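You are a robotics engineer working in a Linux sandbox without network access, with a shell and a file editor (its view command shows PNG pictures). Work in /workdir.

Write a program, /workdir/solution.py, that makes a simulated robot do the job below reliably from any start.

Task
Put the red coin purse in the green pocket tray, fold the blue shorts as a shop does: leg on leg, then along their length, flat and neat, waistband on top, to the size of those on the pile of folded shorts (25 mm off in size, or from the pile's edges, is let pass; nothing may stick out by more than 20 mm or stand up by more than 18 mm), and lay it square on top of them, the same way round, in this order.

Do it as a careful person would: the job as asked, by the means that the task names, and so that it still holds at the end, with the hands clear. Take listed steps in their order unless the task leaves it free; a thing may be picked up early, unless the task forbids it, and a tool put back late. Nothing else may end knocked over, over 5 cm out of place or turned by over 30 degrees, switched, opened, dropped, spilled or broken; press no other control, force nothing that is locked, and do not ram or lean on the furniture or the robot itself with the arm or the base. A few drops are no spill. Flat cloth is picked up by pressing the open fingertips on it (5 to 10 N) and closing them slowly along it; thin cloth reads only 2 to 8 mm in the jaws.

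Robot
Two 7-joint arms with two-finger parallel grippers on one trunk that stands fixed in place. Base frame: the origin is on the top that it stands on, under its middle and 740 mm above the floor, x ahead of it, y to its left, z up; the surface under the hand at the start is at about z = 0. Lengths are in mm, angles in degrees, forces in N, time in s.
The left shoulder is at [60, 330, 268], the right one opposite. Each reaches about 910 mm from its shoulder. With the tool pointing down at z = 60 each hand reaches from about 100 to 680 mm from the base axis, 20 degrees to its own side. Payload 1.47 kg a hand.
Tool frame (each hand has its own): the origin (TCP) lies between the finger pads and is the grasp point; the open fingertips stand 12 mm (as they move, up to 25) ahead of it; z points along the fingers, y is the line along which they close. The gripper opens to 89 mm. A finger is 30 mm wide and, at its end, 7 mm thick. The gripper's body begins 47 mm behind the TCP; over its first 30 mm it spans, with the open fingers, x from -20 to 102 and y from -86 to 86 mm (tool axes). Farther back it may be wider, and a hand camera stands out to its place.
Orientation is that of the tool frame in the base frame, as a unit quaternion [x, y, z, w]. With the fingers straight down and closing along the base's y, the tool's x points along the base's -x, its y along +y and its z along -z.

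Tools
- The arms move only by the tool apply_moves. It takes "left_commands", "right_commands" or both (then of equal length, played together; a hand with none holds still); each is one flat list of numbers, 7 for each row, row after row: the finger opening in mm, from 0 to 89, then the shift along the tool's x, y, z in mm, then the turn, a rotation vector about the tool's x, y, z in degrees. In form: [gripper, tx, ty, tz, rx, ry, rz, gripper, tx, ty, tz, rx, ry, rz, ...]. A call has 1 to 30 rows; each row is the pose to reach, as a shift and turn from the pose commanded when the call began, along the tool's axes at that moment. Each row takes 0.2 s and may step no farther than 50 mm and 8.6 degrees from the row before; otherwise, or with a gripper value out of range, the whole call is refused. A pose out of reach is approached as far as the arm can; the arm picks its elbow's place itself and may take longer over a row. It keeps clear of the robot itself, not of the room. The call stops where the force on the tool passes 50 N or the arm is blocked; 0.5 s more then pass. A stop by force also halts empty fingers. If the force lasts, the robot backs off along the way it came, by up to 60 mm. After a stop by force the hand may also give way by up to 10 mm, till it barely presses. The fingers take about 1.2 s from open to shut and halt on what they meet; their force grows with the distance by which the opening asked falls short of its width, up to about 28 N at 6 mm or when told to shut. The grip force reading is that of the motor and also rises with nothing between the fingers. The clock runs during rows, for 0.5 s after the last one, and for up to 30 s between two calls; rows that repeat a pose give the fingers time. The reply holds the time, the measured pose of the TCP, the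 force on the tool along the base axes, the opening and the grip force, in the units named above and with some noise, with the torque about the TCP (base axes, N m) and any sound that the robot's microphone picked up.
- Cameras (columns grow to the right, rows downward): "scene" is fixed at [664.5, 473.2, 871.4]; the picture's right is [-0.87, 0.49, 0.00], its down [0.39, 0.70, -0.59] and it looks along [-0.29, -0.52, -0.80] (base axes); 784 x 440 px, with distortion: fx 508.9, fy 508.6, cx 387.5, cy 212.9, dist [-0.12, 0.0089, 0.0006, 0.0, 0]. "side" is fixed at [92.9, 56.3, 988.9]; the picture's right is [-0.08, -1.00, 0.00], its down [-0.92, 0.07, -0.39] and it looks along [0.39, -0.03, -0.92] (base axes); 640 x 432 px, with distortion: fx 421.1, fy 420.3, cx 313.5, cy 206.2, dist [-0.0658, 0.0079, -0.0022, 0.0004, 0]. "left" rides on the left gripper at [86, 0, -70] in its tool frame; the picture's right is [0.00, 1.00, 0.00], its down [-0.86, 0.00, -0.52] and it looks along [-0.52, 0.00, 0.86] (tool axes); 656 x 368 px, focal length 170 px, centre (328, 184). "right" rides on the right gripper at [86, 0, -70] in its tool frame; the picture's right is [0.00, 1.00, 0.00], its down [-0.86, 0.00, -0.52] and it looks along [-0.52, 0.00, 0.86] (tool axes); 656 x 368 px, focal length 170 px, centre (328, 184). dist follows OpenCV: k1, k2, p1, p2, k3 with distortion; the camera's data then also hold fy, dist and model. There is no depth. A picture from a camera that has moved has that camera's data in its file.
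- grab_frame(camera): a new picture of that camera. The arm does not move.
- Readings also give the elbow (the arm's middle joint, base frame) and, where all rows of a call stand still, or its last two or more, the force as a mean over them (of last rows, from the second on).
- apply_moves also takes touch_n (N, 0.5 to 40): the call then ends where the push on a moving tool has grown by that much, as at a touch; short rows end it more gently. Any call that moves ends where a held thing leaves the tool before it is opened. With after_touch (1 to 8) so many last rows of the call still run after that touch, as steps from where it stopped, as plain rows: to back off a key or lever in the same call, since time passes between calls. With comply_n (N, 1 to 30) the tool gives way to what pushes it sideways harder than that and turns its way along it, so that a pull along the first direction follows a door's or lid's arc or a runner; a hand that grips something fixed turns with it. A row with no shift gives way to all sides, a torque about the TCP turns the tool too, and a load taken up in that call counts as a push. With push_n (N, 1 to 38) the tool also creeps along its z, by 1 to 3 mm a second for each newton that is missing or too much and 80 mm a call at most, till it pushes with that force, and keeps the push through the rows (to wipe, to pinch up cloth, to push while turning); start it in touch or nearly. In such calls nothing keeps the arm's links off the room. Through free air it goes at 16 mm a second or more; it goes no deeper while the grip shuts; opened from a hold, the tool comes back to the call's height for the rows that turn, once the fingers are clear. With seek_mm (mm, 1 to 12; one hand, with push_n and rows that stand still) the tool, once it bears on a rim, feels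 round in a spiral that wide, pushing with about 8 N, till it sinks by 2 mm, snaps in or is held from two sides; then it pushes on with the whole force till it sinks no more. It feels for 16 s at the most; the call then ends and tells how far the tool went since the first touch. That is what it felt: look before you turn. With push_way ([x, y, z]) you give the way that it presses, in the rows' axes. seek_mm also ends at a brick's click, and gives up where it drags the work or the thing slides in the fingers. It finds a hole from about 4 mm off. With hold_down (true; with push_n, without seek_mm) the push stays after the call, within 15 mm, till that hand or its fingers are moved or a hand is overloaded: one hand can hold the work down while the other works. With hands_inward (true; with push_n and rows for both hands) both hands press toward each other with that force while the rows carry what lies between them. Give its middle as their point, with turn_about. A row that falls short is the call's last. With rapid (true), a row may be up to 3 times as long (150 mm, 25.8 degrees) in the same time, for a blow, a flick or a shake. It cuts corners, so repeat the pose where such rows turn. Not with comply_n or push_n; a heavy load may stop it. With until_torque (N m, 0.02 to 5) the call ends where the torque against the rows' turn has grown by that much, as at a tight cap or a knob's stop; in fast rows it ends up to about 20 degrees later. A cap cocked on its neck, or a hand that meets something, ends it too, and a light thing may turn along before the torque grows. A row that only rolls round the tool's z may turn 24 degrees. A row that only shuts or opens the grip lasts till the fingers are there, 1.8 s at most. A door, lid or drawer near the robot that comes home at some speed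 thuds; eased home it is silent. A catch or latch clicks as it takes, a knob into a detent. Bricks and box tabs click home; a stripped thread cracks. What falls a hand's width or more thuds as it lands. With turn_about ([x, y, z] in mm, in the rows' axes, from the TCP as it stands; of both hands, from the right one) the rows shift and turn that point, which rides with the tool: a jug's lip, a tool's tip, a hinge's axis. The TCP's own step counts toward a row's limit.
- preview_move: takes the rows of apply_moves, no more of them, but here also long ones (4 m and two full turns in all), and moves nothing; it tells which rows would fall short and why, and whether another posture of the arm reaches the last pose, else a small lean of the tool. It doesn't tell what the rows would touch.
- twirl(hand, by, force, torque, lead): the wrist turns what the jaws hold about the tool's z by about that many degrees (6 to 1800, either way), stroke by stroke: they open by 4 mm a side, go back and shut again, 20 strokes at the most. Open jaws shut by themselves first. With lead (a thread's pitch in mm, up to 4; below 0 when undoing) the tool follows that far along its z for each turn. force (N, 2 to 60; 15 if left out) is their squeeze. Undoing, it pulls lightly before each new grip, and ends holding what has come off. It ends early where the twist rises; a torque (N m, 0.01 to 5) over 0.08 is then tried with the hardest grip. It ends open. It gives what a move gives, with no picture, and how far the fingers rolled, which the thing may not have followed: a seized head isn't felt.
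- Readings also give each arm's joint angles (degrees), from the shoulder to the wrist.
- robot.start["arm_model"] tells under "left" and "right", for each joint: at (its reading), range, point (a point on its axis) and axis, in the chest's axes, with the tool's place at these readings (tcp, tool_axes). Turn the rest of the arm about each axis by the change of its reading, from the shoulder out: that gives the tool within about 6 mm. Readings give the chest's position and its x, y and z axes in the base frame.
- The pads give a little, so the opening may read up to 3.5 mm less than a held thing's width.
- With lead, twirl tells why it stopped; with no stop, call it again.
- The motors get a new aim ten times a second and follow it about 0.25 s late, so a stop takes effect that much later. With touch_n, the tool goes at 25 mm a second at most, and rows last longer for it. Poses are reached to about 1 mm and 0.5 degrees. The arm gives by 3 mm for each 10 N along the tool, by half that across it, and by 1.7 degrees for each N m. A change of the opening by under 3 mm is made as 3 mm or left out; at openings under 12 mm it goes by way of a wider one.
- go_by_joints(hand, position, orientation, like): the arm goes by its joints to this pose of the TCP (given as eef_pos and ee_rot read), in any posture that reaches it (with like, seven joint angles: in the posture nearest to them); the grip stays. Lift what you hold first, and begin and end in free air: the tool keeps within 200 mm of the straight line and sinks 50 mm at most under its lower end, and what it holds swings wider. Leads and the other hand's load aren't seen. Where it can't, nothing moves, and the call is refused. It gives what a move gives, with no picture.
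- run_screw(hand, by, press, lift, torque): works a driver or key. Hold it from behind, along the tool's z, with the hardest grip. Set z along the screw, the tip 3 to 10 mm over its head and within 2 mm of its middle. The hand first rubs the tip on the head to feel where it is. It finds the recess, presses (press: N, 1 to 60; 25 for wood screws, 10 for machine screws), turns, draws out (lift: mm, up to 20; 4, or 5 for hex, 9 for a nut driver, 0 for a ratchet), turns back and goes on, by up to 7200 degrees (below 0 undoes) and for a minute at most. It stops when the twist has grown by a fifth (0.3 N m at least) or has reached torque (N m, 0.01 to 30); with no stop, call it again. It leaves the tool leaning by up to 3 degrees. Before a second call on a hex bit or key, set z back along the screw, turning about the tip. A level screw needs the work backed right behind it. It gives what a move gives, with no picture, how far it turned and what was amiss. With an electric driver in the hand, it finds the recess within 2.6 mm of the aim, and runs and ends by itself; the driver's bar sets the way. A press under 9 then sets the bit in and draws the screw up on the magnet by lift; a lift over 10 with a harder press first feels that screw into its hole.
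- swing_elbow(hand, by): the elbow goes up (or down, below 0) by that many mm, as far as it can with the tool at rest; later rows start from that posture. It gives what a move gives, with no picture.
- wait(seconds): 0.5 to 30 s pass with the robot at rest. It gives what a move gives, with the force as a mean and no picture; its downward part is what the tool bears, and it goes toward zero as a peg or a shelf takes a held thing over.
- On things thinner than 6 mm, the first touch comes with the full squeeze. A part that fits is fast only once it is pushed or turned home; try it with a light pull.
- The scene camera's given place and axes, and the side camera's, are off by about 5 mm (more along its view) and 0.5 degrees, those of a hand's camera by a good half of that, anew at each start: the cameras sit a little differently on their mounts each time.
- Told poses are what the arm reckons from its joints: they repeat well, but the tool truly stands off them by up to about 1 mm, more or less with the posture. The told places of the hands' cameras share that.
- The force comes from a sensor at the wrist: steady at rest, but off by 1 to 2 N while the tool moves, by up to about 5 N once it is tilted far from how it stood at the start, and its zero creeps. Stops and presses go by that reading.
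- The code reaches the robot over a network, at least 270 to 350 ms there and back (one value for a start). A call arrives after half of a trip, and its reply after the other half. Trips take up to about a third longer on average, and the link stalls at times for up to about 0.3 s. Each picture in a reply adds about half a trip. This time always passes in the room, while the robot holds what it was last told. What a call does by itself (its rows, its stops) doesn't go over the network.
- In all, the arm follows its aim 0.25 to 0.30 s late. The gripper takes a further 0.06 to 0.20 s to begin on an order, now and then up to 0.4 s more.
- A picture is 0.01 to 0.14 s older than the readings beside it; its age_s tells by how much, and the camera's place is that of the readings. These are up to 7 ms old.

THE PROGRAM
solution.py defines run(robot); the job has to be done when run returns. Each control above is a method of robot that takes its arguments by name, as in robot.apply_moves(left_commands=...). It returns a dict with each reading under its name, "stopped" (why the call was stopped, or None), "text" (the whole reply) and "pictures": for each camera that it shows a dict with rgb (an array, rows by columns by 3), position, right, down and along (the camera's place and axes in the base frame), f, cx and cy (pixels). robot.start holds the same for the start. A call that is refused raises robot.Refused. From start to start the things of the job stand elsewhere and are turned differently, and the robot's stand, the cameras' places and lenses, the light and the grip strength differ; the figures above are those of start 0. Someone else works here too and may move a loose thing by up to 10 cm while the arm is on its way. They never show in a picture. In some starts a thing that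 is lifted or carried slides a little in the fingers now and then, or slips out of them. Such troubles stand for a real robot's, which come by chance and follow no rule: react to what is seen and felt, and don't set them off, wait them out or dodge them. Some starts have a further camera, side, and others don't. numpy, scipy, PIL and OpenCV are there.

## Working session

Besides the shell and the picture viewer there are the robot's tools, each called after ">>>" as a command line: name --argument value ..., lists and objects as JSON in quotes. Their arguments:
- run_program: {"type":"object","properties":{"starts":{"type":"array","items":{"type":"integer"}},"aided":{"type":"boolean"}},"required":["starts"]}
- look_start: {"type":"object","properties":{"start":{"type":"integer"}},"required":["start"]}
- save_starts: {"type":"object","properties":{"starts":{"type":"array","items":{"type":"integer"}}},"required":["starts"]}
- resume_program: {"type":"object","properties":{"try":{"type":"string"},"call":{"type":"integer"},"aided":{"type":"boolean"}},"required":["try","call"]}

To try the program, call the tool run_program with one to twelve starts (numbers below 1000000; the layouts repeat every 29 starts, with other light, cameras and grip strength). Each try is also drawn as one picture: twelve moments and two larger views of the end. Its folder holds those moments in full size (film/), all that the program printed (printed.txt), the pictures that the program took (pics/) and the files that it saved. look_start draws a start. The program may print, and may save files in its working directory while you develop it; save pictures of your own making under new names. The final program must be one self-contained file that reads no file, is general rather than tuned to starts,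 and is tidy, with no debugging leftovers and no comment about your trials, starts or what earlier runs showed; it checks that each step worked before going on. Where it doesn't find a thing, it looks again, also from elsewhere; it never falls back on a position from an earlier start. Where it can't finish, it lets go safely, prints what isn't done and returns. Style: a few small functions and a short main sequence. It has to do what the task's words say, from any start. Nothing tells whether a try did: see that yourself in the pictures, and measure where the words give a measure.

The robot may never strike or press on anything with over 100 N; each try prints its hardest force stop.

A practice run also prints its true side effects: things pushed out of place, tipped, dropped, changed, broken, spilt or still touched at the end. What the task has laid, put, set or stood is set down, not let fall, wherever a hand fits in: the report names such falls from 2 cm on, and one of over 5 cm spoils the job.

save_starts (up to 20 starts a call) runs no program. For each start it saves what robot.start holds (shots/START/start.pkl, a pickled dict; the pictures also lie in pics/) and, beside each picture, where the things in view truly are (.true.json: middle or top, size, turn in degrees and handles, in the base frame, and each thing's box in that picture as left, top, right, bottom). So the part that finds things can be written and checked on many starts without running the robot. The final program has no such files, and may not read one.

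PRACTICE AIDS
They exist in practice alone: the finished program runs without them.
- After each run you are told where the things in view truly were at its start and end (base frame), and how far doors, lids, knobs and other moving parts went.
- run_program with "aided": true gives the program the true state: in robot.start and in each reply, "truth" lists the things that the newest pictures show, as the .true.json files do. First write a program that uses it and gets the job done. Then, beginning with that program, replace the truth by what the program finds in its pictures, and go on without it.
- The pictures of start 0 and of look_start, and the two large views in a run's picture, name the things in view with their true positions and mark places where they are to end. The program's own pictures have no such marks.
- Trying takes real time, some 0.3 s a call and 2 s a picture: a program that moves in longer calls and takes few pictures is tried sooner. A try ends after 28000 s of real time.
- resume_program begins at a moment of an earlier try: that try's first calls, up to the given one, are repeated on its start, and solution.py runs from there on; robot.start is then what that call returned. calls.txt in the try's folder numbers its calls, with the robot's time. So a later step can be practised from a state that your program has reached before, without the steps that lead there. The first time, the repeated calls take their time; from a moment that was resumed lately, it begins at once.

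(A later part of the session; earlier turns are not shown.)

View /workdir/dev/a.png

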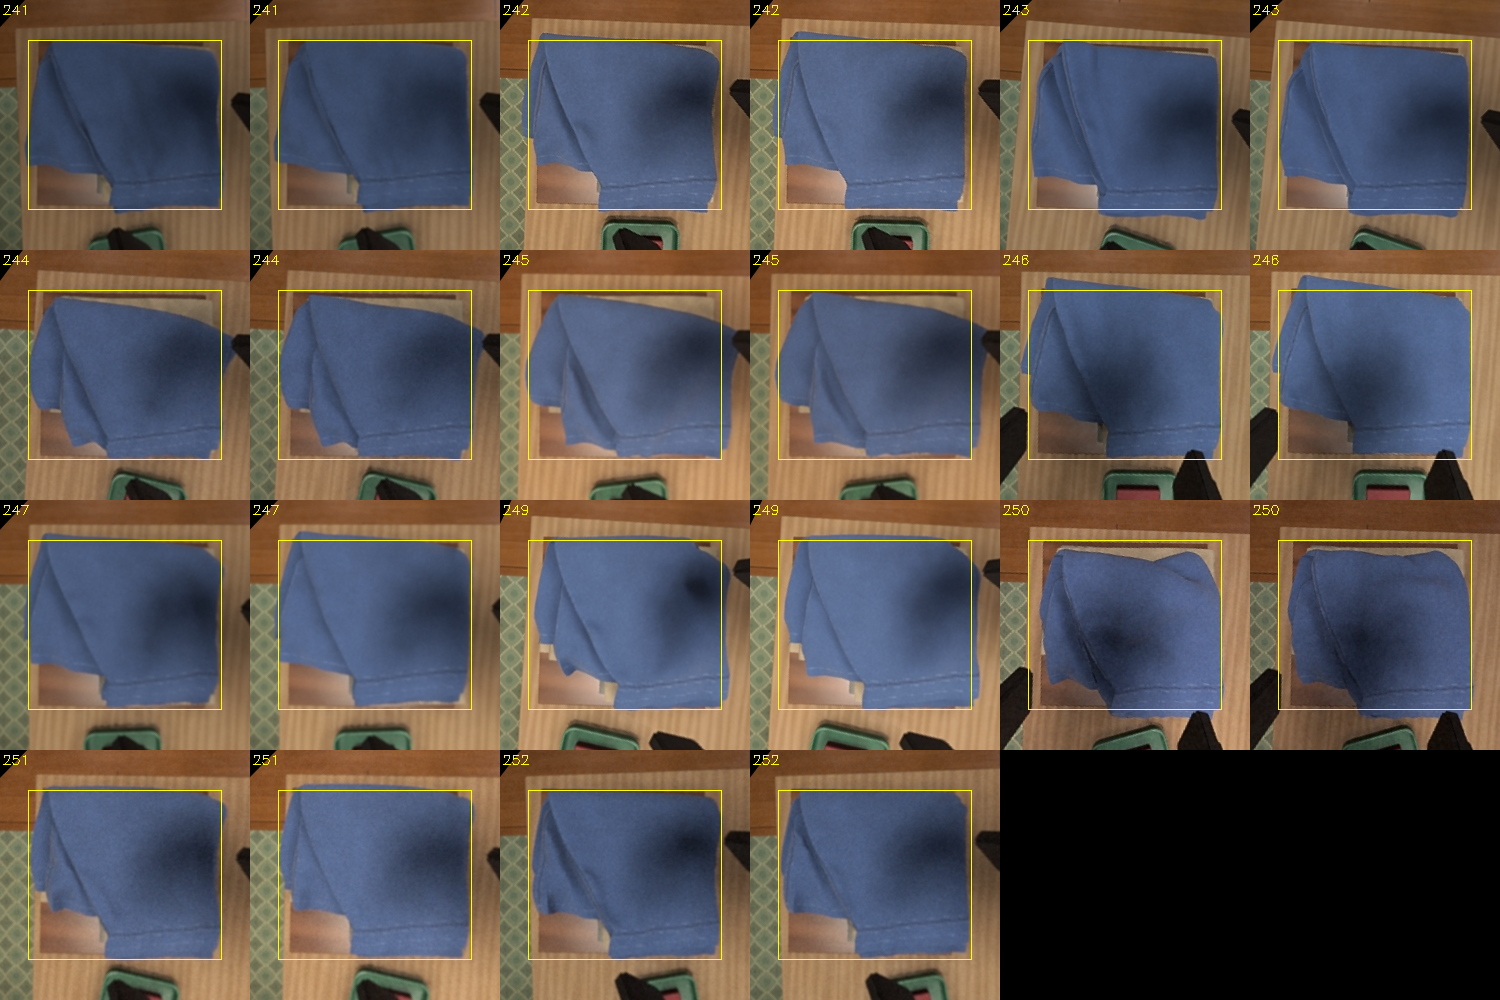

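```bash
cd /workdir/src; ls; wc -l *.py; grep -n "def " *.py
```

```text
a_base.py
b_find.py
c_corner.py
d_hang.py
dbg.py
e_band.py
ed.py
f_fold.py
fin
g_main.py
mk
old
v
x1.py
x10.py
x11.py
x12.py
x13.py
x14.py
x15.py
x16.py
x17.py
x18.py
x19.py
x2.py
x20.py
x21.py
x22.py
x23.py
x24.py
x25.py
x26.py
x27.py
x28.py
x29.py
x3.py
x30.py
x31.py
x32.py
x33.py
x4.py
x5.py
x6.py
x7.py
x8.py
x9.py
xh.py
  362 a_base.py
  170 b_find.py
  112 c_corner.py
  102 d_hang.py
   58 dbg.py
   89 e_band.py
    7 ed.py
  174 f_fold.py
   74 g_main.py
   25 x1.py
    5 x10.py
    7 x11.py
   10 x12.py
   14 x13.py
   14 x14.py
   15 x15.py
    7 x16.py
   13 x17.py
   18 x18.py
   12 x19.py
   10 x2.py
    7 x20.py
   13 x21.py
   11 x22.py
    8 x23.py
   17 x24.py
   11 x25.py
   18 x26.py
   18 x27.py
    9 x28.py
   10 x29.py
   16 x3.py
   14 x30.py
   12 x31.py
   19 x32.py
   19 x33.py
   22 x4.py
   17 x5.py
   21 x6.py
    2 x7.py
   15 x8.py
   10 x9.py
   46 xh.py
 1633 total
a_base.py:34:def vec(*xyz):
a_base.py:38:def norm(v):
a_base.py:42:def flat(v):
a_base.py:46:def toward(yaw):
a_base.py:50:def heading(v):
a_base.py:54:def wrap(angle, period=360):
a_base.py:58:def spin(axis, angle):
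a_base.py:62:def tool(yaw, tilt=0, roll=0):
a_base.py:72:    def __init__(self, start, hand):
a_base.py:80:    def forward(self, angles):
a_base.py:90:    def solve(self, angles, at, rot):
a_base.py:104:    def strain(self, angles, at, rot, joints):
a_base.py:119:    def rate(self, ways):
a_base.py:135:def between(a, b, share):
a_base.py:140:def smoothed(path, rows):
a_base.py:151:    def __init__(self, robot):
a_base.py:157:    def pose(self, hand):
a_base.py:161:    def fingertips(self, hand):
a_base.py:164:    def opening(self, hand):
a_base.py:167:    def distance(self, hand, place):
a_base.py:170:    def bearing(self, hand, place):
a_base.py:173:    def view(self, camera, picture):
a_base.py:176:    def picture(self, camera):
a_base.py:179:    def wait(self, seconds):
a_base.py:182:    def raise_elbows(self):
a_base.py:189:    def rows(self, hand, poses):
a_base.py:195:    def reaches(self, hand, poses):
a_base.py:198:    def paths(self, stages, step):
a_base.py:210:    def move_both(self, stages, step=45, calm=1, slack=20, **feel):
a_base.py:227:    def move(self, hand, *poses, **how):
a_base.py:230:    def travel(self, hand, ways, costs=0, detour=True):
a_base.py:248:    def around(self, hand, bearing, distance, height):
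a_base.py:251:    def park(self, hand, yaw=10):
a_base.py:261:    def look(self, hand, place, height):
a_base.py:278:    def __init__(self, picture, cast=(0, 0), opening=None):
a_base.py:290:    def colour_cast(self):
a_base.py:295:    def hide_gripper(self, gap):
a_base.py:305:    def pixels(self, points):
a_base.py:311:    def sample(self, layer, points, outside=-1):
a_base.py:315:    def match(self, colour):
a_base.py:325:    def like(self, place):
a_base.py:330:    def shows(self, match, points):
a_base.py:333:    def covers(self, points, margin=4):
a_base.py:338:def grid(middle, reach, cell, first=(1, 0, 0), second=(0, 1, 0)):
a_base.py:344:def outlines(mask, points, bridge=3):
a_base.py:352:def blobs(view, match, points):
b_find.py:8:def sightings(view, thing, match, points):
b_find.py:12:def locate(views, thing):
b_find.py:25:def search(rig, thing):
b_find.py:36:def measure(view, thing, near):
b_find.py:43:def inspect(rig, hand, thing, near, height):
b_find.py:54:def edge(points):
b_find.py:64:    def __init__(self, blob):
b_find.py:65:        def hollow(yaw):      # the waist is narrower than the legs, which leaves one corner empty
b_find.py:76:    def place(self, x, y, z):
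b_find.py:79:    def local(self, points):
b_find.py:82:    def moved(self, shift):
b_find.py:90:def grip_ways(rig, hand, purse, tray):
b_find.py:103:def pick_purse(rig, hand, purse, tray):
b_find.py:120:def lies_in(blob, tray, slack=0):
b_find.py:125:def carry_purse(rig, hand, tray, rot, pile_at):
b_find.py:141:def stow_purse(rig, purse_at, tray_at, pile_at):
b_find.py:159:def set_down(rig, hand):
b_find.py:161:    def at_height(height, grip=None):
c_corner.py:7:def meeting(lines):
c_corner.py:14:def corners(outline, arm):
c_corner.py:31:def cloth_outline(view, points):
c_corner.py:36:def lying_corners(view, near):
c_corner.py:41:def free_run(view, corner, along, across):
c_corner.py:47:def pinch_pose(place, rot, gap):
c_corner.py:52:def pinch(rig, hand):
c_corner.py:58:def holds(rig, hand, layers=1):
c_corner.py:62:def stroke_ways(corner, seam, band, trial):
c_corner.py:75:def pick_corner(rig, hand, corner, ways, costs):
c_corner.py:92:def lift_shorts(rig, heap_at):
d_hang.py:7:def hang_pose(hand, sense, turn=0):
d_hang.py:14:def hang(rig, hand, sense):
d_hang.py:28:def band_evidence(view, top, tips):
d_hang.py:30:    def along(layer, points, blur):
d_hang.py:41:def side_view(hand, place, aside):
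d_hang.py:47:def find_tip(rig, hand):
d_hang.py:60:def turn_hanging(rig, hand, sense, turn, goal):
d_hang.py:69:def present_tip(rig, hand, sense, turn, likely):
d_hang.py:85:def take_free_corner(rig, hand, sense):
dbg.py:5:def log(*a):
dbg.py:8:def cloth():
dbg.py:11:    def __init__(s,r):
dbg.py:16:    def __getattr__(s,name):
dbg.py:17:        def call(**kw):
dbg.py:36:def pic(rig,tag,*cams):
dbg.py:41:def resume(robot):
dbg.py:45:def variant(robot,n):
dbg.py:48:def print(*a,**k):
dbg.py:51:def run(robot):
dbg.py:56:def layout():
e_band.py:9:def choose_spot(tray, pile):
e_band.py:17:def lay_band(rig, spot, rolls):
e_band.py:19:    def spread(ahead, height, lean, half=SPAN):
e_band.py:28:def smooth_out(rig, spot, tray):
e_band.py:30:    def beside(hand, ahead, out, height):
e_band.py:40:def band_middle(view, spot):
e_band.py:60:def take_middle(rig, spot):
e_band.py:73:def join_ends(rig, spot):
e_band.py:75:    def fork(back, below, grip=None):
ed.py:1:def sub(f,a,b):
ed.py:3:def put(f,name,text):
f_fold.py:13:def hold_band(rig, middle, end, pitch, lean=62):
f_fold.py:23:def upright(pile, bend, skew, pitch, lead=0, lift=0):
f_fold.py:32:def fold_stages(rig, pile, hand, lack):
f_fold.py:34:    def level(x, z, *angles):
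f_fold.py:49:def draw_out(rig, hand, steeper):
f_fold.py:57:def release(rig, pile):
f_fold.py:68:def rock(rig):
f_fold.py:76:def plan_fold(rig, pile, tray):
f_fold.py:78:    def within_reach(hand, stages):
f_fold.py:81:    def free(place):
f_fold.py:101:def legs_askew(rig, pile):
f_fold.py:111:def fold_lengthwise(rig, pile, stages):
f_fold.py:129:def fold_outline(rig, hand, pile, place):
f_fold.py:138:def pull_into_place(rig, hand, pile, outline, height):
f_fold.py:155:def flatten(rig, hand, pile):
f_fold.py:157:    def over(spot, height, rot):
g_main.py:3:def survey(rig):
g_main.py:10:def nearer_hand(rig, place):
g_main.py:17:def fold_leg_on_leg(rig, heap_at, tray, pile):
g_main.py:31:def tidy_fold(rig, pile, place):
g_main.py:44:def let_go(rig):
g_main.py:60:def run(robot):
x1.py:1:def run(robot):
x10.py:1:def run(robot):
x11.py:1:def run(robot):
x12.py:1:def run(robot):
x12.py:5:    def tw(ax,a):
x13.py:1:def run(robot):
x14.py:1:def run(robot):
x15.py:1:def run(robot):
x15.py:3:    def trial(tag,d=(0,0,0),dyaw=0,aside=0,fy=0,deep=0,back=False,tilt=76,gap=18,pitch=0):
x15.py:6:        def ends():
x16.py:1:def run(robot):
x17.py:1:def ends(rig,tag):
x17.py:4:def run(robot):
x18.py:1:def ends(rig,tag):
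x18.py:4:def run(robot):
x19.py:1:def ends(rig,tag):
x19.py:4:def run(robot):
x2.py:1:def run(robot):
x20.py:1:def st3(rig,tag):
x20.py:3:def run(robot):
x21.py:1:def st3(rig,tag,w=2):
x21.py:4:def run(robot):
x21.py:6:    def fork(ahead,below,aside=0,grip=None): return Pose(top+rot.apply([ahead,-aside,below]),rot*tool(0).inv()*tool(0,76),grip)
x22.py:1:def top(rig,pile,tag):
x22.py:3:def run(robot):
x23.py:1:def run(robot):
x24.py:1:def tent(rig,tag):
x24.py:3:def rapid(rig,h,poses):
x24.py:5:def run(robot):
x25.py:1:def tent(rig,tag):
x25.py:3:def run(robot):
x26.py:1:def tent(rig,tag):
x26.py:3:def over(rig,yaw):
x26.py:5:def run(robot):
x27.py:1:def tent(rig,tag):
x27.py:3:def over(rig,yaw):
x27.py:5:def run(robot):
x28.py:1:def corners_now(rig,pile,tag):
x28.py:3:def run(robot):
x29.py:1:def run(robot):
x3.py:1:def held(C,A,droop,pl,pr,w=164,tw=0):
x3.py:5:def run(robot):
x30.py:1:def run(robot):
x31.py:1:def run(robot):
x32.py:2:def join2(rig):
x32.py:3:    def fork(back, below, grip=None, tilt=70):
x32.py:14:def run(robot):
x33.py:1:def wt(rig,tag):
x33.py:3:def fork(back, below, grip=None, tilt=70):
x33.py:6:def tent(rig):
x33.py:9:def run(robot):
x4.py:2:def run(robot):
x5.py:1:def run(robot):
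x6.py:2:def run(robot):
x7.py:1:def run(robot):
x8.py:1:def run(robot):
x8.py:10:    def st(tag):
x9.py:1:def run(robot):
xh.py:1:def held(C,A,droop,pl,pr,w=164,tw=0):
xh.py:5:def rel(rig,tag,h,k):
xh.py:7:def result(rig,pile,tag='END'):
xh.py:10:def truepile():
xh.py:12:def rezip(rig):
xh.py:16:def dofold(rig,pile):
xh.py:24:def profile(rig,pile):
xh.py:29:def finish(rig,pile):
xh.py:31:def air(rig,pile,droop=15,pitch=105,d=(0,0,0),hold=None):
xh.py:34:def state(rig,pile,tag):
xh.py:37:def shake(rig,pile,d,n=4,**k):
xh.py:40:def band(rig,x,y,z,yaw,droop,pitch=105,hold=None):
xh.py:42:def state2(rig,tag,w=1):
xh.py:45:def devpile(x,y,yaw):
```

```bash
cd /workdir; sed -n 430,800p solution.py
```

```text
        self.at, self.yaw = blob.at, max(wrap(blob.yaw + np.arange(0, 360, 90)), key=hollow)
        x, y, _ = self.local(blob.outline).T
        far, right = (x > 90) & (np.abs(y) < 100), (y < -90) & (np.abs(x) < 110)
        self.yaw += np.degrees(stats.theilslopes(y[right], x[right])[0] - stats.theilslopes(x[far], y[far])[0]) / 2
        off = self.local(blob.outline)
        self.at, self.size = self.place(*(off.max(0) + off.min(0)) / 2), np.ptp(off, axis=0)

    def place(self, x, y, z):
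        return self.at + spin(UP, self.yaw).apply([x, y, z])

    def local(self, points):
        return spin(UP, -self.yaw).apply(points - self.at)

    def moved(self, shift):
        twin = copy(self)
        twin.at = self.place(*shift)
        return twin


# ---------------------------------------------------------------- purse

def grip_ways(rig, hand, purse, tray):
    """Ways over purse and tray that close across the purse and lay it along the tray."""
    ways, costs = [], []
    for yaw, end, lean in product(purse.yaw + vec(0, 180), tray.yaw + np.arange(0, 360, 90), (0, 10, 20, -12)):
        if abs(wrap(end - yaw)) < 100:
            rot = spin(toward(rig.bearing(hand, purse.at) + 90), lean) * tool(yaw)
            ways.append([Pose(flat(at) + height * UP, turned)
                         for at, turned in ((purse.at, rot), (tray.at, spin(UP, end - yaw) * rot))
                         for height in (130, 26 + abs(lean) / 3)])
            costs.append(abs(wrap(end - yaw)) / 30 + abs(wrap(end - tray.yaw, 180)) / 15 + 2 * abs(lean))
    return ways, costs


def pick_purse(rig, hand, purse, tray):
    """Takes the purse, following it if it has moved; returns the way on to the tray."""
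    for _ in range(3):
        way = rig.travel(hand, *grip_ways(rig, hand, purse, tray))
        seen = measure(rig.picture(hand), PURSE, purse.at)
        if seen and seen.whole and norm(seen.at - purse.at) < 28 and abs(wrap(seen.yaw - purse.yaw, 180)) < 12:
            grip_at = way[1].at + 0.8 * (seen.at - purse.at)
            rig.move(hand, Pose(grip_at + 25 * UP, grip=82))
            if not rig.move(hand, Pose(grip_at), step=5, touch_n=6) or rig.pose(hand).at[2] < grip_at[2] + 5:
                rig.move(hand, Pose(grip=SHUT))
                if 0.7 * purse.size[1] < rig.opening(hand) < 1.2 * purse.size[1]:
                    return way
            rig.move(hand, Pose(grip=OPEN), way[0])
        purse = inspect(rig, hand, PURSE, seen.at if seen else purse.at, 260)[0]
    raise Trouble("the purse could not be taken")


def lies_in(blob, tray, slack=0):
    off = spin(UP, -tray.yaw).apply(blob.outline - tray.at)
    return (np.abs(off[:, :2]) < tray.size / 2 + slack).all()


def carry_purse(rig, hand, tray, rot, pile_at):
    """Carries the purse low and round the pile to the tray; if the tray has moved, it goes back to where it lay."""
    lifted = Pose(rig.pose(hand).at + 40 * UP, rig.pose(hand).rot, SHUT)
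    way = [between(lifted, Pose(flat(tray.at) + lifted.at * UP, rot, SHUT), share) for share in np.linspace(0, 1, 6)]
    for i in range(1, 5):
        out = flat(way[i].at - pile_at)
        way[i] = way[i]._replace(at=way[i].at + out * max(290 / norm(out) - 1, 0))
    rig.move(hand, lifted, step=15)
    blocked = rig.move(hand, *way[1:], step=20, touch_n=8)
    view = rig.picture(hand)
    seen = blobs(view, view.match("green"), grid(tray.at, 130, 1))
    if blocked or not seen or not lies_in(seen[0], tray, 16):
        passed = np.argmin([norm(pose.at - rig.pose(hand).at) for pose in way])
        rig.move(hand, *way[max(passed - 1, 0)::-1], step=20)


def stow_purse(rig, purse_at, tray_at, pile_at):
    """Puts the purse in the tray and looks that it lies there; returns the tray."""
    hand = min(HANDS, key=lambda h: sum(abs(rig.distance(h, at) - 430) ** 3 for at in (purse_at, tray_at)))
    rig.park(OTHER[hand])
    for _ in range(6):
        tray, view = inspect(rig, hand, TRAY, tray_at, 280)
        purse, tray_at = measure(view, PURSE, tray.at), tray.at
        if purse and lies_in(purse, tray):
            return tray
        try:
            purse = inspect(rig, hand, PURSE, purse.at if purse else purse_at, 260)[0]
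            carry_purse(rig, hand, tray, pick_purse(rig, hand, purse, tray)[2].rot, pile_at)
        except Trouble as trouble:
            print("Trying the purse again:", trouble)
        set_down(rig, hand)
    raise Trouble("the purse does not lie in the tray")


def set_down(rig, hand):
    """Lowers what the hand holds till it touches, lets go and rises."""
    def at_height(height, grip=None):
        return Pose(flat(rig.pose(hand).at) + height * UP, grip=grip)

    rig.wait(0.5)
    if rig.grips[hand] == SHUT and rig.opening(hand) > 1.5:
        rig.move(hand, at_height(20), step=4, touch_n=3)
    rig.move(hand, Pose(grip=min(OPEN, rig.opening(hand) + 16)))
    rig.move(hand, at_height(110), at_height(170, OPEN))


# ---------------------------------------------------------------- finding the waist

Corner = namedtuple("Corner", "at before after flaw")   # its two edges as unit vectors
STROKE = ((20, 110, 16), (-14, 50, 16), (-14, 14, 16), (10, 13, 40), (46, 10, 44))   # reach, height, finger gap


def meeting(lines):
    """The point nearest to lines given as point and direction, and its distance from each."""
    across = [np.eye(3) - np.outer(way, way) / (way @ way) for _, way in lines]
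    at = np.linalg.lstsq(sum(across), sum(m @ p for m, (p, _) in zip(across, lines)), rcond=None)[0]
    return at, np.array([norm(m @ (at - p)) for m, (p, _) in zip(across, lines)])


def corners(outline, arm):
    """Corners that jut from an outline; flaw is least for sharp square ones with straight edges."""
    outline = ndimage.gaussian_filter1d(outline, 1.5, axis=0, mode="wrap")
    run = np.cumsum(norm(outline - np.roll(outline, 1, 0)))
    line = np.stack([np.interp(np.arange(run[-1]), run, c, period=run[-1]) for c in outline.T], 1)
    inside = np.cross(line - line[0], np.roll(line, -1, 0) - line[0]).sum(0)
    into, out = line - np.roll(line, arm // 2, 0), np.roll(line, -(arm // 2), 0) - line
    bend = np.degrees(np.arctan2(np.cross(into, out) @ inside / (norm(inside) + 1e-9), (into * out).sum(1)))
    found = []
    for i in np.flatnonzero((bend > 35) & (bend == ndimage.maximum_filter1d(bend, arm, mode="wrap"))):
        a, b = (edge(line[(i + way * np.arange(4, arm)) % len(line)]) for way in (-1, 1))
        blunt = norm(meeting([a[:2], b[:2]])[0] - line[i])
        angle = np.degrees(np.arccos(np.clip(a[1] @ b[1], -1, 1)))
        found.append(Corner(line[i], a[1], b[1], blunt + 2 * (a[2] + b[2]) + abs(angle - 92) / 8))
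    return sorted(found, key=lambda corner: corner.flaw)


def cloth_outline(view, points):
    """The outline of the shorts on a grid, in a list that is empty if they don't show."""
    return outlines(view.shows(view.match("blue"), points), points)[:1]


def lying_corners(view, near):
    return [corner for outline in cloth_outline(view, grid(flat(near) + 10 * UP, 400, 1))
            for corner in corners(outline, 28) if view.covers(corner.at, 7)]


def free_run(view, corner, along, across):
    """How far the edge 'along' of a lying corner runs before other cloth crosses it."""
    beside = corner + np.arange(120)[:, None, None] * along - np.arange(6, 14)[:, None] * across
    return np.append((view.sample(view.match("blue"), beside) > 0).mean(1) > 0.5, True).argmax()


def pinch_pose(place, rot, gap):
    """The pose in which the lowest part of the fingertips meets this place."""
    return Pose(place - rot.apply([-15 * np.clip(5 * rot.apply([1, 0, 0])[2], -1, 1), 0, TIP]), rot, gap)


def pinch(rig, hand):
    """Presses the open fingertips on the cloth just below them and closes them along it."""
    rig.move(hand, Pose(rig.pose(hand).at - 30 * UP), step=5, touch_n=4)
    rig.move(hand, Pose(), Pose(grip=rig.grips[hand] / 2), Pose(grip=SHUT), push_n=7)


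def holds(rig, hand, layers=1):
    return rig.grips[hand] == SHUT and rig.opening(hand) > 0.3 + 1.1 * layers


def stroke_ways(corner, seam, band, trial):
    """Ways on which one fingertip strokes inward over a corner, so that its side seam rolls out to the edge."""
    inward = np.cross(seam, UP) * np.sign(np.cross(seam, UP) @ band)
    ways, costs = [], []
    for turn, tilt in product((0, 22, -22, 40, -40), (44, 30, 15, 0, -15, -28, -42)[trial:]):
        rot = tool(heading(seam) + turn, tilt, 180 * (tilt < 0))
        finger = rot.apply([0, 0.5, 0]) * np.sign(rot.apply([0, 1, 0]) @ inward)
        ways.append([pinch_pose(flat(corner) + 11 * seam + reach * inward - gap * finger + height * UP, rot, gap)
                     for reach, height, gap in STROKE])
        costs.append(abs(turn) / 2 + (44 - tilt) / 3)
    return ways, costs


def pick_corner(rig, hand, corner, ways, costs):
    """Pinches up a waist corner by its side seam, if it still lies there."""
    rig.move(hand, Pose(grip=16))
    above, near, *stroke = rig.travel(hand, ways, costs)
    rig.move(hand, Pose(grip=80))
    if not any(norm(c.at - corner) < 15 for c in lying_corners(rig.picture(hand), corner)):
        return False
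    rig.move(hand, Pose(grip=above.grip))
    rig.move(hand, near, Pose(), slack=40)
    rig.move(hand, stroke[0], Pose(), *stroke[1:], step=5)
    pinch(rig, hand)
    rig.move(hand, Pose(stroke[-1].at + 50 * UP), Pose(), calm=3)
    if not holds(rig, hand):
        rig.move(hand, Pose(stroke[1].at), Pose(grip=40), Pose(), Pose(above.at), Pose(grip=OPEN), step=20)
    return holds(rig, hand)


def lift_shorts(rig, heap_at):
    """Takes the shorts from their heap by a waist corner; returns the hand and which way round it holds them."""
    hand = min(HANDS, key=lambda h: rig.distance(h, heap_at) + 100 * SIDE[h])
    rig.park(OTHER[hand])
    for trial in range(4):
        heap, view = inspect(rig, hand, HEAP, heap_at, 380)
        heap_at, rough = heap.at, lying_corners(view, heap.at)[0]
        view = rig.look(hand, rough.at, 270)
        corner = min(lying_corners(view, rough.at), key=lambda c: c.flaw + norm(c.at - rough.at) / 20)
        band, seam = min((corner.before, corner.after), (corner.after, corner.before),
                         key=lambda edges: free_run(view, corner.at, *edges))
        ways, costs = stroke_ways(corner.at, seam, band, trial)
        try:
            if norm(corner.at - rough.at) < 25 and pick_corner(rig, hand, corner.at, ways, costs):
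                return hand, np.sign(rig.pose(hand).rot.apply([1, 0, 0]) @ seam)
        except Trouble as trouble:
            print("Trying the corner again:", trouble)
            set_down(rig, hand)
    raise Trouble("no corner of the shorts could be taken")


# ---------------------------------------------------------------- hanging cloth

WAIST = 374                # from fingertips at one end of the waistband to its other end
DROP = 360                 # how far down that end hangs


def hang_pose(hand, sense, turn=0):
    """Holds the shorts up in front, turned so far from where the waistband juts toward the other arm."""
    side = SIDE[hand]
    yaw = np.clip(0.8 * turn, -38, 50)
    return Pose(vec(480 - max(yaw, 0) / 2, 85 * side, 725), tool(yaw - 28 * side, 55, yaw - turn - 90 * side * sense))


def hang(rig, hand, sense):
    """Lifts the shorts clear of the table, then turns them and brings them to the front."""
    here, side = rig.pose(hand), SIDE[hand]
    bearing, distance = rig.bearing(hand, here.at), max(330, rig.distance(hand, here.at))
    wrist = -side * rig.state[hand + "_joint angles"][6]
    roll = np.clip(wrist + wrap(bearing - heading(here.rot.apply([0, 1, 0])) - 90 - wrist), -150, 150)
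    rig.move(hand, Pose(rig.around(hand, bearing, min(distance, 560), 450)), calm=4)
    tops = [[Pose(rig.around(hand, bearing, min(distance, 460) + out, height), tool(bearing, 55, roll))]
            for out, height in ((0, 725), (-30, 700), (20, 660), (-30, 600))]
    top = rig.travel(hand, tops, [0, 5, 10, 15], False)[0].at
    steps = np.linspace([*top[:2], 725, bearing, roll], [*hang_pose(hand, sense).at, -28 * side, -90 * side * sense], 6)
    rig.move(hand, *[Pose(step[:3], tool(step[3], 55, step[4])) for step in steps], calm=16)


def band_evidence(view, top, tips):
    """For each place, how well the line from the top down to it follows the waistband's light edges."""
    def along(layer, points, blur):
        return cv2.GaussianBlur(np.mean([view.sample(layer, p, 0) for p in points], 0), (0, 0), blur)

    blue = cv2.GaussianBlur(view.match("blue"), (0, 0), 1.2) > 0
    ridge = view.light - np.maximum(np.roll(view.light, 3, 1), np.roll(view.light, -3, 1))
    ridge, air = np.clip(ridge - 0.05, 0, 0.25) * blue * view.sight, ~blue * view.sight * (view.light > 3.4)
    line = np.linspace(top + 0.72 * (tips - top), top + 0.97 * (tips - top), 12)
    beyond = [top + 1.05 * (tips - top), line[-3] + 22 * flat(tips - top) / (norm(flat(tips - top))[..., None] + 1)]
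    return np.sqrt(0.002 + along(ridge, line, 4)) - 0.15 * along(air, line, 2) + 0.04 * along(air, beyond, 3)


def side_view(hand, place, aside):
    """A pose from which the hand's camera sees the place at this angle off straight ahead."""
    rot = tool(-SIDE[hand] * (20 + 0.6 * aside), 88)
    return Pose(place - 275 * toward(-SIDE[hand] * aside) + 100 * UP - rot.apply(CAMERA), rot, OPEN)


def find_tip(rig, hand):
    """The likeliest place of the hanging waistband's free end, seen from several sides, and its evidence."""
    top, asides, evidence = rig.fingertips(OTHER[hand]), range(138, 60, -18), 0
    off = grid(vec(0, 0, 0), 150, 2)
    tips = top + off - np.sqrt(WAIST ** 2 - norm(off) ** 2)[..., None] * UP
    for aside in asides if -SIDE[hand] * heading(top - rig.pose(hand).at) > 100 else reversed(asides):
        rig.move(hand, side_view(hand, top - DROP * UP, aside))
        evidence += band_evidence(rig.picture(hand), top, tips) / len(asides)
    facing = np.degrees(np.arctan2(SIDE[hand] * off[..., 1], -off[..., 0]))
    evidence *= (np.abs(norm(off) - 98) < 48) & (np.abs(facing - 78) < 58)
    return tips.reshape(-1, 3)[evidence.argmax()], evidence.max()


def turn_hanging(rig, hand, sense, turn, goal):
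    """Turns the hanging shorts as near to the goal as the wrist allows; returns their new turn."""
    way = -SIDE[hand] * sense
    goal = way * np.clip(way * goal, -70, 130)
    if abs(goal - turn) > 1:
        rig.move(hand, *[hang_pose(hand, sense, t) for t in np.linspace(turn, goal, 4)[1:]], calm=16)
    return goal


def present_tip(rig, hand, sense, turn, likely):
    """Turns the hanging shorts till this hand can meet the waistband's free end head on."""
    holder, side, goal = OTHER[hand], SIDE[hand], likely
    for trial, (enough, further) in enumerate(zip((0.145, 0.125, 0.125, 0.125, 0.1, 0.1), (60, 120, -55, 0, 60, 0))):
        turn, goal = turn_hanging(rig, holder, sense, turn, goal), likely + further
        rig.wait(5)
        tip, evidence = find_tip(rig, hand)
        yaw = heading(rig.fingertips(holder) - tip)
        if evidence > enough:
            if 35 < -side * yaw < 88 + 13 * min(trial, 2):
                return tip, yaw, turn
            goal = turn + 1.3 * wrap(-65 * side - yaw)
    raise Trouble("the waistband's free end was not seen")


def take_free_corner(rig, hand, sense):
    """Takes the other end of the waistband of the shorts that hang by one corner, and no other cloth with it."""
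    turn = 0
    for depth in (6, -4, 12):
        tip, yaw, turn = present_tip(rig, hand, sense, turn, turn or 30 - 30 * SIDE[hand] * sense)
        before = Pose(tip - 80 * toward(yaw) + 16 * UP, tool(yaw, 65), 76)
        rig.move(hand, Pose(tip - 140 * toward((yaw + heading(tip - rig.pose(hand).at)) / 2)), before)
        rig.move(hand, Pose(before.at + (80 + depth) * toward(yaw)), step=30)
        rig.move(hand, Pose(grip=SHUT))
        if holds(rig, hand) and rig.opening(hand) < 5.5:
            turn_hanging(rig, OTHER[hand], sense, turn, np.clip(turn, -70, 70))
            return
        rig.move(hand, Pose(grip=76))
        rig.move(hand, before)
    raise Trouble("the second corner of the waistband could not be taken")


# ---------------------------------------------------------------- leg on leg

Spot = namedtuple("Spot", "at yaw")                             # the waistband's middle and the legs' heading
SPOTS = Spot(vec(238, 4, 0), 0), Spot(vec(295, -183, 0), -6)    # where both hands can lay it down
INSET = 40                 # from the waistband's edge to the right hand's pinch
SPAN = 168                 # along the waistband, from its middle to a hand at its end


def choose_spot(tray, pile):
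    """Where to spread the shorts: beside the tray and the pile if there is room, else evenly over them."""
    for spot in SPOTS:
        if (np.abs(([tray.at, pile.at] - spot.at) @ toward(spot.yaw + 90)) > [250, 350]).all():
            return spot
    return SPOTS[0]._replace(yaw=np.clip(heading(tray.at), -18, 0))


def lay_band(rig, spot, rolls):
    """Lays the shorts down, hems first, so that the stretched waistband comes to lie on the spot."""
    def spread(ahead, height, lean, half=SPAN):
        return {hand: Pose(spot.at + spin(UP, spot.yaw).apply([ahead, half * side, height]),
                           tool(spot.yaw + (lean - 110) * side, lean, rolls[hand])) for hand, side in SIDE.items()}

    rig.move_both([spread(240, 580, 45, 155), spread(310, 540, 50, 160)], step=35, calm=6)
    rig.move_both([spread(250, 330, 30), spread(40, 60, 0), spread(0, 34, 0)], step=30, calm=3)
    rig.move_both([dict.fromkeys(HANDS, Pose(grip=40)), spread(3, 40, 0, 186), spread(8, 130, 0, 186)])


def smooth_out(rig, spot, tray):
    """Strokes one leg outward, away from the tray: a ruck next to the centre seam would skew the fold."""
    def beside(hand, ahead, out, height):
        return Pose(spot.at + spin(UP, spot.yaw).apply([ahead, out * SIDE[hand], height]))

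    hand = "left" if norm(beside("left", 140, 170, 0).at - tray.at) > 125 else "right"
    rig.move(hand, beside(hand, 140, 170, 130), beside(hand, 140, 170, 85))
    if rig.move(hand, beside(hand, 140, 170, 20), step=5, touch_n=2):
        rig.move(hand, beside(hand, 110, 250, rig.pose(hand).at[2]), step=15, touch_n=10)
    rig.move(hand, Pose(flat(rig.pose(hand).at) + 150 * UP))


def band_middle(view, spot):
    """Where the centre seam meets the edge of the lying waistband, and the heading of the legs."""
    for outline in cloth_outline(view, grid(spot.at + 6 * UP, 330, 1)):
        off = spin(UP, -spot.yaw).apply(outline - spot.at)
        near = outline[(off[:, 0] < 60) & (np.abs(off[:, 1]) < 100)]
        if len(near) > 150:
            middle, along, _ = edge(near)
            along *= np.sign(along[1])
            inward = np.cross(along, UP)
            rim = outline[(outline - middle) @ inward < 40]
            middle = flat(rim[np.abs(rim @ along - ((rim @ along).max() + (rim @ along).min()) / 2).argmin()])
            light = view.sample(view.light, grid(middle + 85 * inward + 8 * UP, 35, 1, inward, along))[10:60]
            groove = np.clip(np.minimum(light[:, :-10], light[:, 10:]) - light[:, 5:-5], 0, 0.12)
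            seam = ndimage.gaussian_filter1d(groove.mean(0), 3)
            if np.ptp(rim @ along) > 2 * SPAN:
                return middle + (seam.argmax() - 30) * along, heading(inward)
    raise Trouble("the waistband does not lie straight")
```

```bash
cd /workdir; sed -n 800,1070p solution.py
```

```text
    raise Trouble("the waistband does not lie straight")


def take_middle(rig, spot):
    """Pinches the waistband at the centre seam, so that the shorts fold leg on leg when lifted."""
    rig.move_both([{"right": Pose(spot.at + vec(-10, 25, 180), tool(spot.yaw - 5, 8), 60),
                    "left": Pose(vec(400, 280, 260), tool(-40, 30), OPEN)}])
    middle, yaw = band_middle(rig.picture("right"), spot)
    pose = pinch_pose(middle + INSET * toward(yaw) + 14 * UP, tool(yaw + 1), 86)
    rig.move("right", pose._replace(at=pose.at + 40 * UP), pose, Pose(), Pose())
    pinch(rig, "right")
    if not holds(rig, "right", 3):
        raise Trouble("the middle of the waistband could not be taken")


def join_ends(rig, spot):
    """Hangs the shorts by the waistband's middle and runs the left hand down both its halves to their ends."""
    def fork(back, below, grip=None):
        return Pose(top.at + top.rot.apply([-back, 0, below]), tool(-95, 54), grip)

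    top = Pose(vec(430, -60, 610), tool(-95, -22))
    rig.travel("left", [[fork(back, 60), fork(140, 110), fork(40, SPAN)] for back in (220, 180)])
    rig.move("right", Pose(spot.at + vec(60, -15, 170)), Pose(spot.at + vec(142, -24, 400), tool(-30)), top, calm=6)
    rig.move("left", fork(140, 110, OPEN))
    rig.wait(3)
    rig.move("left", fork(39, 110), fork(39, 110, 18), Pose())
    rig.move("left", fork(42, SPAN - 4), Pose(grip=SHUT), step=10)
    if not (holds(rig, "left", 3) and holds(rig, "right", 3)):
        raise Trouble("the ends of the waistband could not be joined")


# ---------------------------------------------------------------- onto the pile

SPARE = 110                # how much of the hands' reach the stiffness of the cloth makes up for
HOLD = 150                 # between the hands, along the doubled waistband
DEPTH = 12                 # from its edge to the left hand's grip
MARGIN = 12                # from the pile's right edge to the right hand

# While the legs land, the right hand lags and then leads: that sweeps the inner hem corners out.
LANDING = ((200, 15, 105, -10, 55), (200, 15, 105, -10), (170, 14, 103, -30),
           (120, 13, 97, 35), (85, 11, 95, 25), (5, 0, 90))


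def hold_band(rig, middle, end, pitch, lean=62):
    """Both hands with the doubled waistband between two places, its legs pitched ahead from straight down."""
    yaw = heading(end - middle) - 90
    frame = spin(UP, yaw) * spin([1, 0, 0], np.degrees(np.arcsin((end - middle)[2] / norm(end - middle))))
    splay = np.clip(rig.bearing("left", end) + 12 - yaw, 5, 45)     # keeps the wrist bent
    left = frame * spin([0, 1, 0], -pitch) * tool(90, splay, 180)
    right = frame * tool(80, lean, 180 - min(90, pitch * 72 / lean))
    return {"right": Pose(middle + right.apply([INSET, 0, 0]), right), "left": Pose(end + left.apply(DEPTH * UP), left)}


def upright(pile, bend, skew, pitch, lead=0, lift=0):
    """The waistband when the legs lie in place up to a line across the pile and the rest hangs above that line."""
    hinge, arc = vec(bend, 0, 0), np.radians(pitch)
    curve = vec(42 * np.sin(arc) + 25 * (1 - np.cos(arc)), 0, 42 * (1 - np.cos(arc)) + 25 * (arc - np.sin(arc)))
    unfolded = vec(1.5 * pile.size[0] + 42, MARGIN - pile.size[1] / 2, 0) + [[0, 0, 0], [0, HOLD, 0]]
    ends = spin(toward(90 - skew), -90).apply(unfolded - hinge) + hinge - curve
    return *(ends + [[lead, 0, lift], [lead / 3, 0, lift]]), pitch


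def fold_stages(rig, pile, hand, lack):
    """Poses that lay the legs away from the robot and bring the waistband back, for a hand that lacks some reach."""
    def level(x, z, *angles):
        return vec(x, MARGIN - pile.size[1] / 2, z), vec(x + 2, MARGIN + HOLD - pile.size[1] / 2, z), *angles

    far, stages = pile.size[0] / 2, []
    lays = [upright(pile, far - back, *how) for back, *how in LANDING]
    for middle, end, *angles in lays + [level(15, 175, 80), level(-30, 135, 74), level(-70, 95, 66, 52),
                                        level(4 - far, 46, 52, 42), level(2 - far, 34, 52, 42)]:
        tight, free = (end, middle) if hand == "left" else (middle, end)
        tight[0] = min(tight[0], far - 82 - lack)
        free[0] = min(free[0], tight[0] + 50)
        centre, half = (middle + end) / 2, (end - middle) / norm(end - middle) * HOLD / 2
        stages.append(hold_band(rig, pile.place(*centre - half), pile.place(*centre + half), *angles))
    return stages


def draw_out(rig, hand, steeper):
    """Opens the fingers a little, swings them out from under the cloth and rises, ending so much steeper."""
    here = rig.pose(hand)
    yaw = heading(here.rot.apply(UP))
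    rig.move(hand, *[Pose(here.at - out * toward(yaw) + up * UP, spin(toward(yaw + 90), swing) * here.rot, 22)
                     for out, up, swing in ((0, 0, 0), (0, 0, 0), (60, 4, 20), (65, 100, steeper))], step=25, slack=50)


def release(rig, pile):
    """Lets go with the right hand, which then pins the cloth so that the left one does not drag it."""
    draw_out(rig, "right", 21)
    rot = rig.pose("right").rot
    rig.move("right", *[pinch_pose(pile.place(-45, -15, z), rot, 14) for z in (100, 45)])
    rig.move("right", Pose(rig.pose("right").at - 45 * UP), step=5, touch_n=4)
    draw_out(rig, "left", -5)
    rig.move_both([{hand: Pose(rig.pose(hand).at + 110 * UP - 40 * flat(rig.pose(hand).rot.apply(UP)))
                    for hand in HANDS}, dict.fromkeys(HANDS, Pose(grip=OPEN))], slack=50)


def rock(rig):
    """Rocks the hanging shorts, which lets the side seams fall in together."""
    middle, yaw = vec(450, -40, 605), -10
    for droop, pitch in ((35, 60), (15, 105)) * 2:
        end = middle + spin(toward(yaw), -droop).apply(HOLD * toward(yaw + 90))
        rig.move_both([hold_band(rig, middle, end, pitch)] * 2, calm=3)


def plan_fold(rig, pile, tray):
    """Where to fold, and the stages: on the pile if both hands reach it, else on the bare table behind it."""
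    def within_reach(hand, stages):
        return rig.arms[hand].rate([[stage[hand]] for stage in stages])[0] < 70

    def free(place):
        tray_gap, arm_gap = ((np.abs(place.local(points)) - place.size / 2)[:, :2].max(1).min()
                             for points in (tray.outline, [arm.shoulder for arm in rig.arms.values()]))
        tray_aside = abs((tray.at - place.at) @ toward(heading(pile.at - place.at) + 90))
        return tray_gap > 20 and arm_gap > 120 and tray_aside > 130

    on_pile = [pile.moved([-back, 0, 0]) for back in range(0, 50, 10)]
    on_table = [pile.moved(-back * toward(aside) - pile.at * UP)
                for aside, back in product((0, 20, 35, 30, 40), (430, 460, 490))]
    for place in on_pile + list(filter(free, on_table)):
        hand, lacks = max(HANDS, key=lambda h: rig.distance(h, place.at)), np.arange(0, SPARE + 1, 10)
        farthest = [stage for lack in lacks for stage in fold_stages(rig, place, hand, lack - 10)[:6:5]]
        for lack in lacks[within_reach(hand, farthest).reshape(-1, 2).all(1)][:1]:
            stages = fold_stages(rig, place, hand, lack)
            if all(within_reach(h, stages).all() for h in HANDS):
                return place, stages
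    raise Trouble("the hands do not reach the pile")


def legs_askew(rig, pile):
    """How far the legs that hang over the pile are to the left of their place."""
    rig.wait(2)
    view, spots = rig.picture("right"), grid(pile.place(-30, -70, 100), 100, 2)
    legs = outlines(view.shows(view.match("blue") + 0.06, spots), spots)
    if not (legs and holds(rig, "left", 3) and holds(rig, "right", 3)):
        raise Trouble("the shorts slipped out of a hand")
    return np.clip(pile.local(legs[0])[:, 1].min() + 0.27 * pile.size[1], -40, 4)


def fold_lengthwise(rig, pile, stages):
    """Folds the shorts along their length as it lays them down."""
    rock(rig)
    rig.move_both(stages[:1], calm=8)
    rig.raise_elbows()
    askew = legs_askew(rig, pile) * toward(pile.yaw + 90)
    for stage, share in zip(stages, (0.9, 0.9, 0.8, 0.7, 0.6, 0.35, 0.2)):
        stage.update({hand: pose._replace(at=pose.at - share * askew) for hand, pose in stage.items()})
    rig.move_both(stages[:1], step=5, calm=6)
    rig.move_both(stages[1:6], step=25, calm=3)
    rig.raise_elbows()
    rig.move_both(stages[6:], step=25)
    release(rig, pile)


def fold_outline(rig, hand, pile, place):
    """The outline, in the pile's frame, of the folded shorts that lie at this place."""
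    for outline in cloth_outline(rig.look(hand, place.at, 330), grid(place.at + 15 * UP, 420, 1)):
        return flat(pile.local(outline))
    raise Trouble("the folded shorts do not lie where they should")


def pull_into_place(rig, hand, pile, outline, height):
    """Pinches the fold where a pull will not turn the shorts, and slides them over the middle of the pile."""
    off = (outline.min(0) + outline.max(0)) / 2
    y = off[1] - 20 + 110 * np.clip(off[1] / min(off[0], -100), -1, 1)
    grip = vec(outline[np.abs(outline[:, 1] - y) < 20, 0].max() - 22, y, 0)
    goal, turns = grip - off - [10, 0, 0], list(product((90, -90), (0, 20, -20, 35, -35)))
    ways = [[pinch_pose(pile.place(*spot + z * UP), tool(pile.yaw + turn, tilt), 60)
             for spot, z in ((grip, 120), (grip, height + 35), (goal, 10))] for turn, tilt in turns]
    above, near, end = rig.travel(hand, ways, [abs(tilt) for _, tilt in turns])
    rig.move(hand, above, near)
    pinch(rig, hand)
    if holds(rig, hand, 3):
        rise = (10 - height / 4) * UP
        rig.move(hand, Pose(flat(near.at) + end.at * UP + rise), Pose(end.at + rise), Pose(end.at), step=12)
    rig.move(hand, Pose(grip=70), Pose(rig.pose(hand).at + 100 * UP), Pose(grip=OPEN), step=20)


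def flatten(rig, hand, pile):
    """Pats the shorts flat, row by row, down to the height that a first touch finds in the middle of the cloth."""
    def over(spot, height, rot):
        return pinch_pose(pile.place(*spot, height), rot, 22)

    middle, across = (10, -50), np.linspace(135, -125, 7)
    spots = [(pile.size[0] / 2 - back, y) for row, back in enumerate(range(20, 230, 34)) for y in across[::(-1) ** row]]
    turns = list(product((0, 45, -45, 90, -90), (20, 35, 50)))
    hardest = ((middle, 130), (spots[0], 10), (spots[6], 10))
    ways = [[over(spot, height, tool(pile.yaw + turn, tilt)) for spot, height in hardest] for turn, tilt in turns]
    rot = rig.travel(hand, ways, [abs(turn) / 9 + tilt / 3 for turn, tilt in turns])[0].rot
    rig.move(hand, Pose(grip=22), over(middle, 40, rot))
    rig.move(hand, over(middle, 0, rot), step=4, touch_n=3)
    low = np.clip(rig.pose(hand).at[2] - over(middle, 0, rot).at[2], 4, 13)
    rig.move(hand, over(middle, 60, rot))
    rig.move(hand, *[over(spot, low + up, rot) for spot in spots + spots[:14] for up in (36, 0, -5, -5, 36)])
    rig.move(hand, Pose(rig.pose(hand).at + 80 * UP, grip=OPEN))


# ---------------------------------------------------------------- the job

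def survey(rig):
    """The rough places of the purse, the tray, the shorts and the pile."""
    views = [rig.view(*shot) for shot in rig.robot.start["pictures"].items()]
    places = {thing: locate(views, thing) for thing in (PURSE, TRAY, HEAP, PILE)}
    return {thing: search(rig, thing) if place is None else place for thing, place in places.items()}


def nearer_hand(rig, place):
    """The hand nearer to a place, with the other one out of its way."""
    hand = min(HANDS, key=lambda h: rig.distance(h, place))
    rig.park(OTHER[hand])
    return hand


def fold_leg_on_leg(rig, heap_at, tray, pile):
    """Ends with the shorts hanging leg on leg, held at both ends of the doubled waistband."""
    holder, sense = lift_shorts(rig, heap_at)
    taker, spot = OTHER[holder], choose_spot(tray, pile)
    rig.travel(taker, [[side_view(taker, hang_pose(holder, sense).at - DROP * UP, aside) for aside in (102, 120)]])
    hang(rig, holder, sense)
    take_free_corner(rig, taker, sense)
    lay_band(rig, spot, {taker: 0, holder: 90 + 90 * sense})
    smooth_out(rig, spot, tray)
    take_middle(rig, spot)
    join_ends(rig, spot)


def tidy_fold(rig, pile, place):
    """Squares the folded shorts up with the pile, pats them flat and measures them against its edges."""
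    hand = nearer_hand(rig, pile.at)
    outline = fold_outline(rig, hand, pile, place)
    if (outline[:, 0].min() + outline[:, 0].max()) / 2 < -17:
        pull_into_place(rig, hand, pile, outline, pile.local(place.at)[2])
    flatten(rig, hand, pile)
    outline = fold_outline(rig, hand, pile, pile)
    if np.abs(np.array([-outline.min(0), outline.max(0)]) - pile.size / 2).max() > 25:
        raise Trouble("the shorts' edges are off those of the pile")


def let_go(rig):
    """Lowers whatever the hands hold onto the bare table, opens them and parks them."""
    holding = [hand for hand in HANDS if holds(rig, hand)]
    with suppress(Trouble, rig.robot.Refused):
        if holding and max(rig.pose(hand).at[2] for hand in holding) > 130:
            middle = np.mean([rig.pose(hand).at for hand in holding], 0)
            rig.move_both([{hand: Pose(flat(rig.pose(hand).at - middle) + vec(400, 0, 130)) for hand in holding}],
                          step=20, touch_n=10)
    with suppress(Trouble, rig.robot.Refused):
        rig.move_both([dict.fromkeys(HANDS, Pose(grip=OPEN)),
                       {hand: Pose(rig.pose(hand).at + 80 * UP) for hand in HANDS}])
    for hand in HANDS:
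        with suppress(Trouble, rig.robot.Refused):
            rig.park(hand)


def run(robot):
    rig = Rig(robot)
    left_to_do = ["put the purse in the tray", "fold the shorts and lay them on the pile"]
    try:
        places = survey(rig)
        tray = stow_purse(rig, places[PURSE], places[TRAY], places[PILE])
        left_to_do.pop(0)
        pile = Pile(inspect(rig, nearer_hand(rig, places[PILE]), PILE, places[PILE], 380)[0])
        place, stages = plan_fold(rig, pile, tray)
        fold_leg_on_leg(rig, places[HEAP], tray, pile)
        fold_lengthwise(rig, place, stages)
        tidy_fold(rig, pile, place)
    except (Trouble, robot.Refused) as trouble:
        print(f"Not done: {'; '.join(left_to_do)} ({trouble}).")
    let_go(rig)
```

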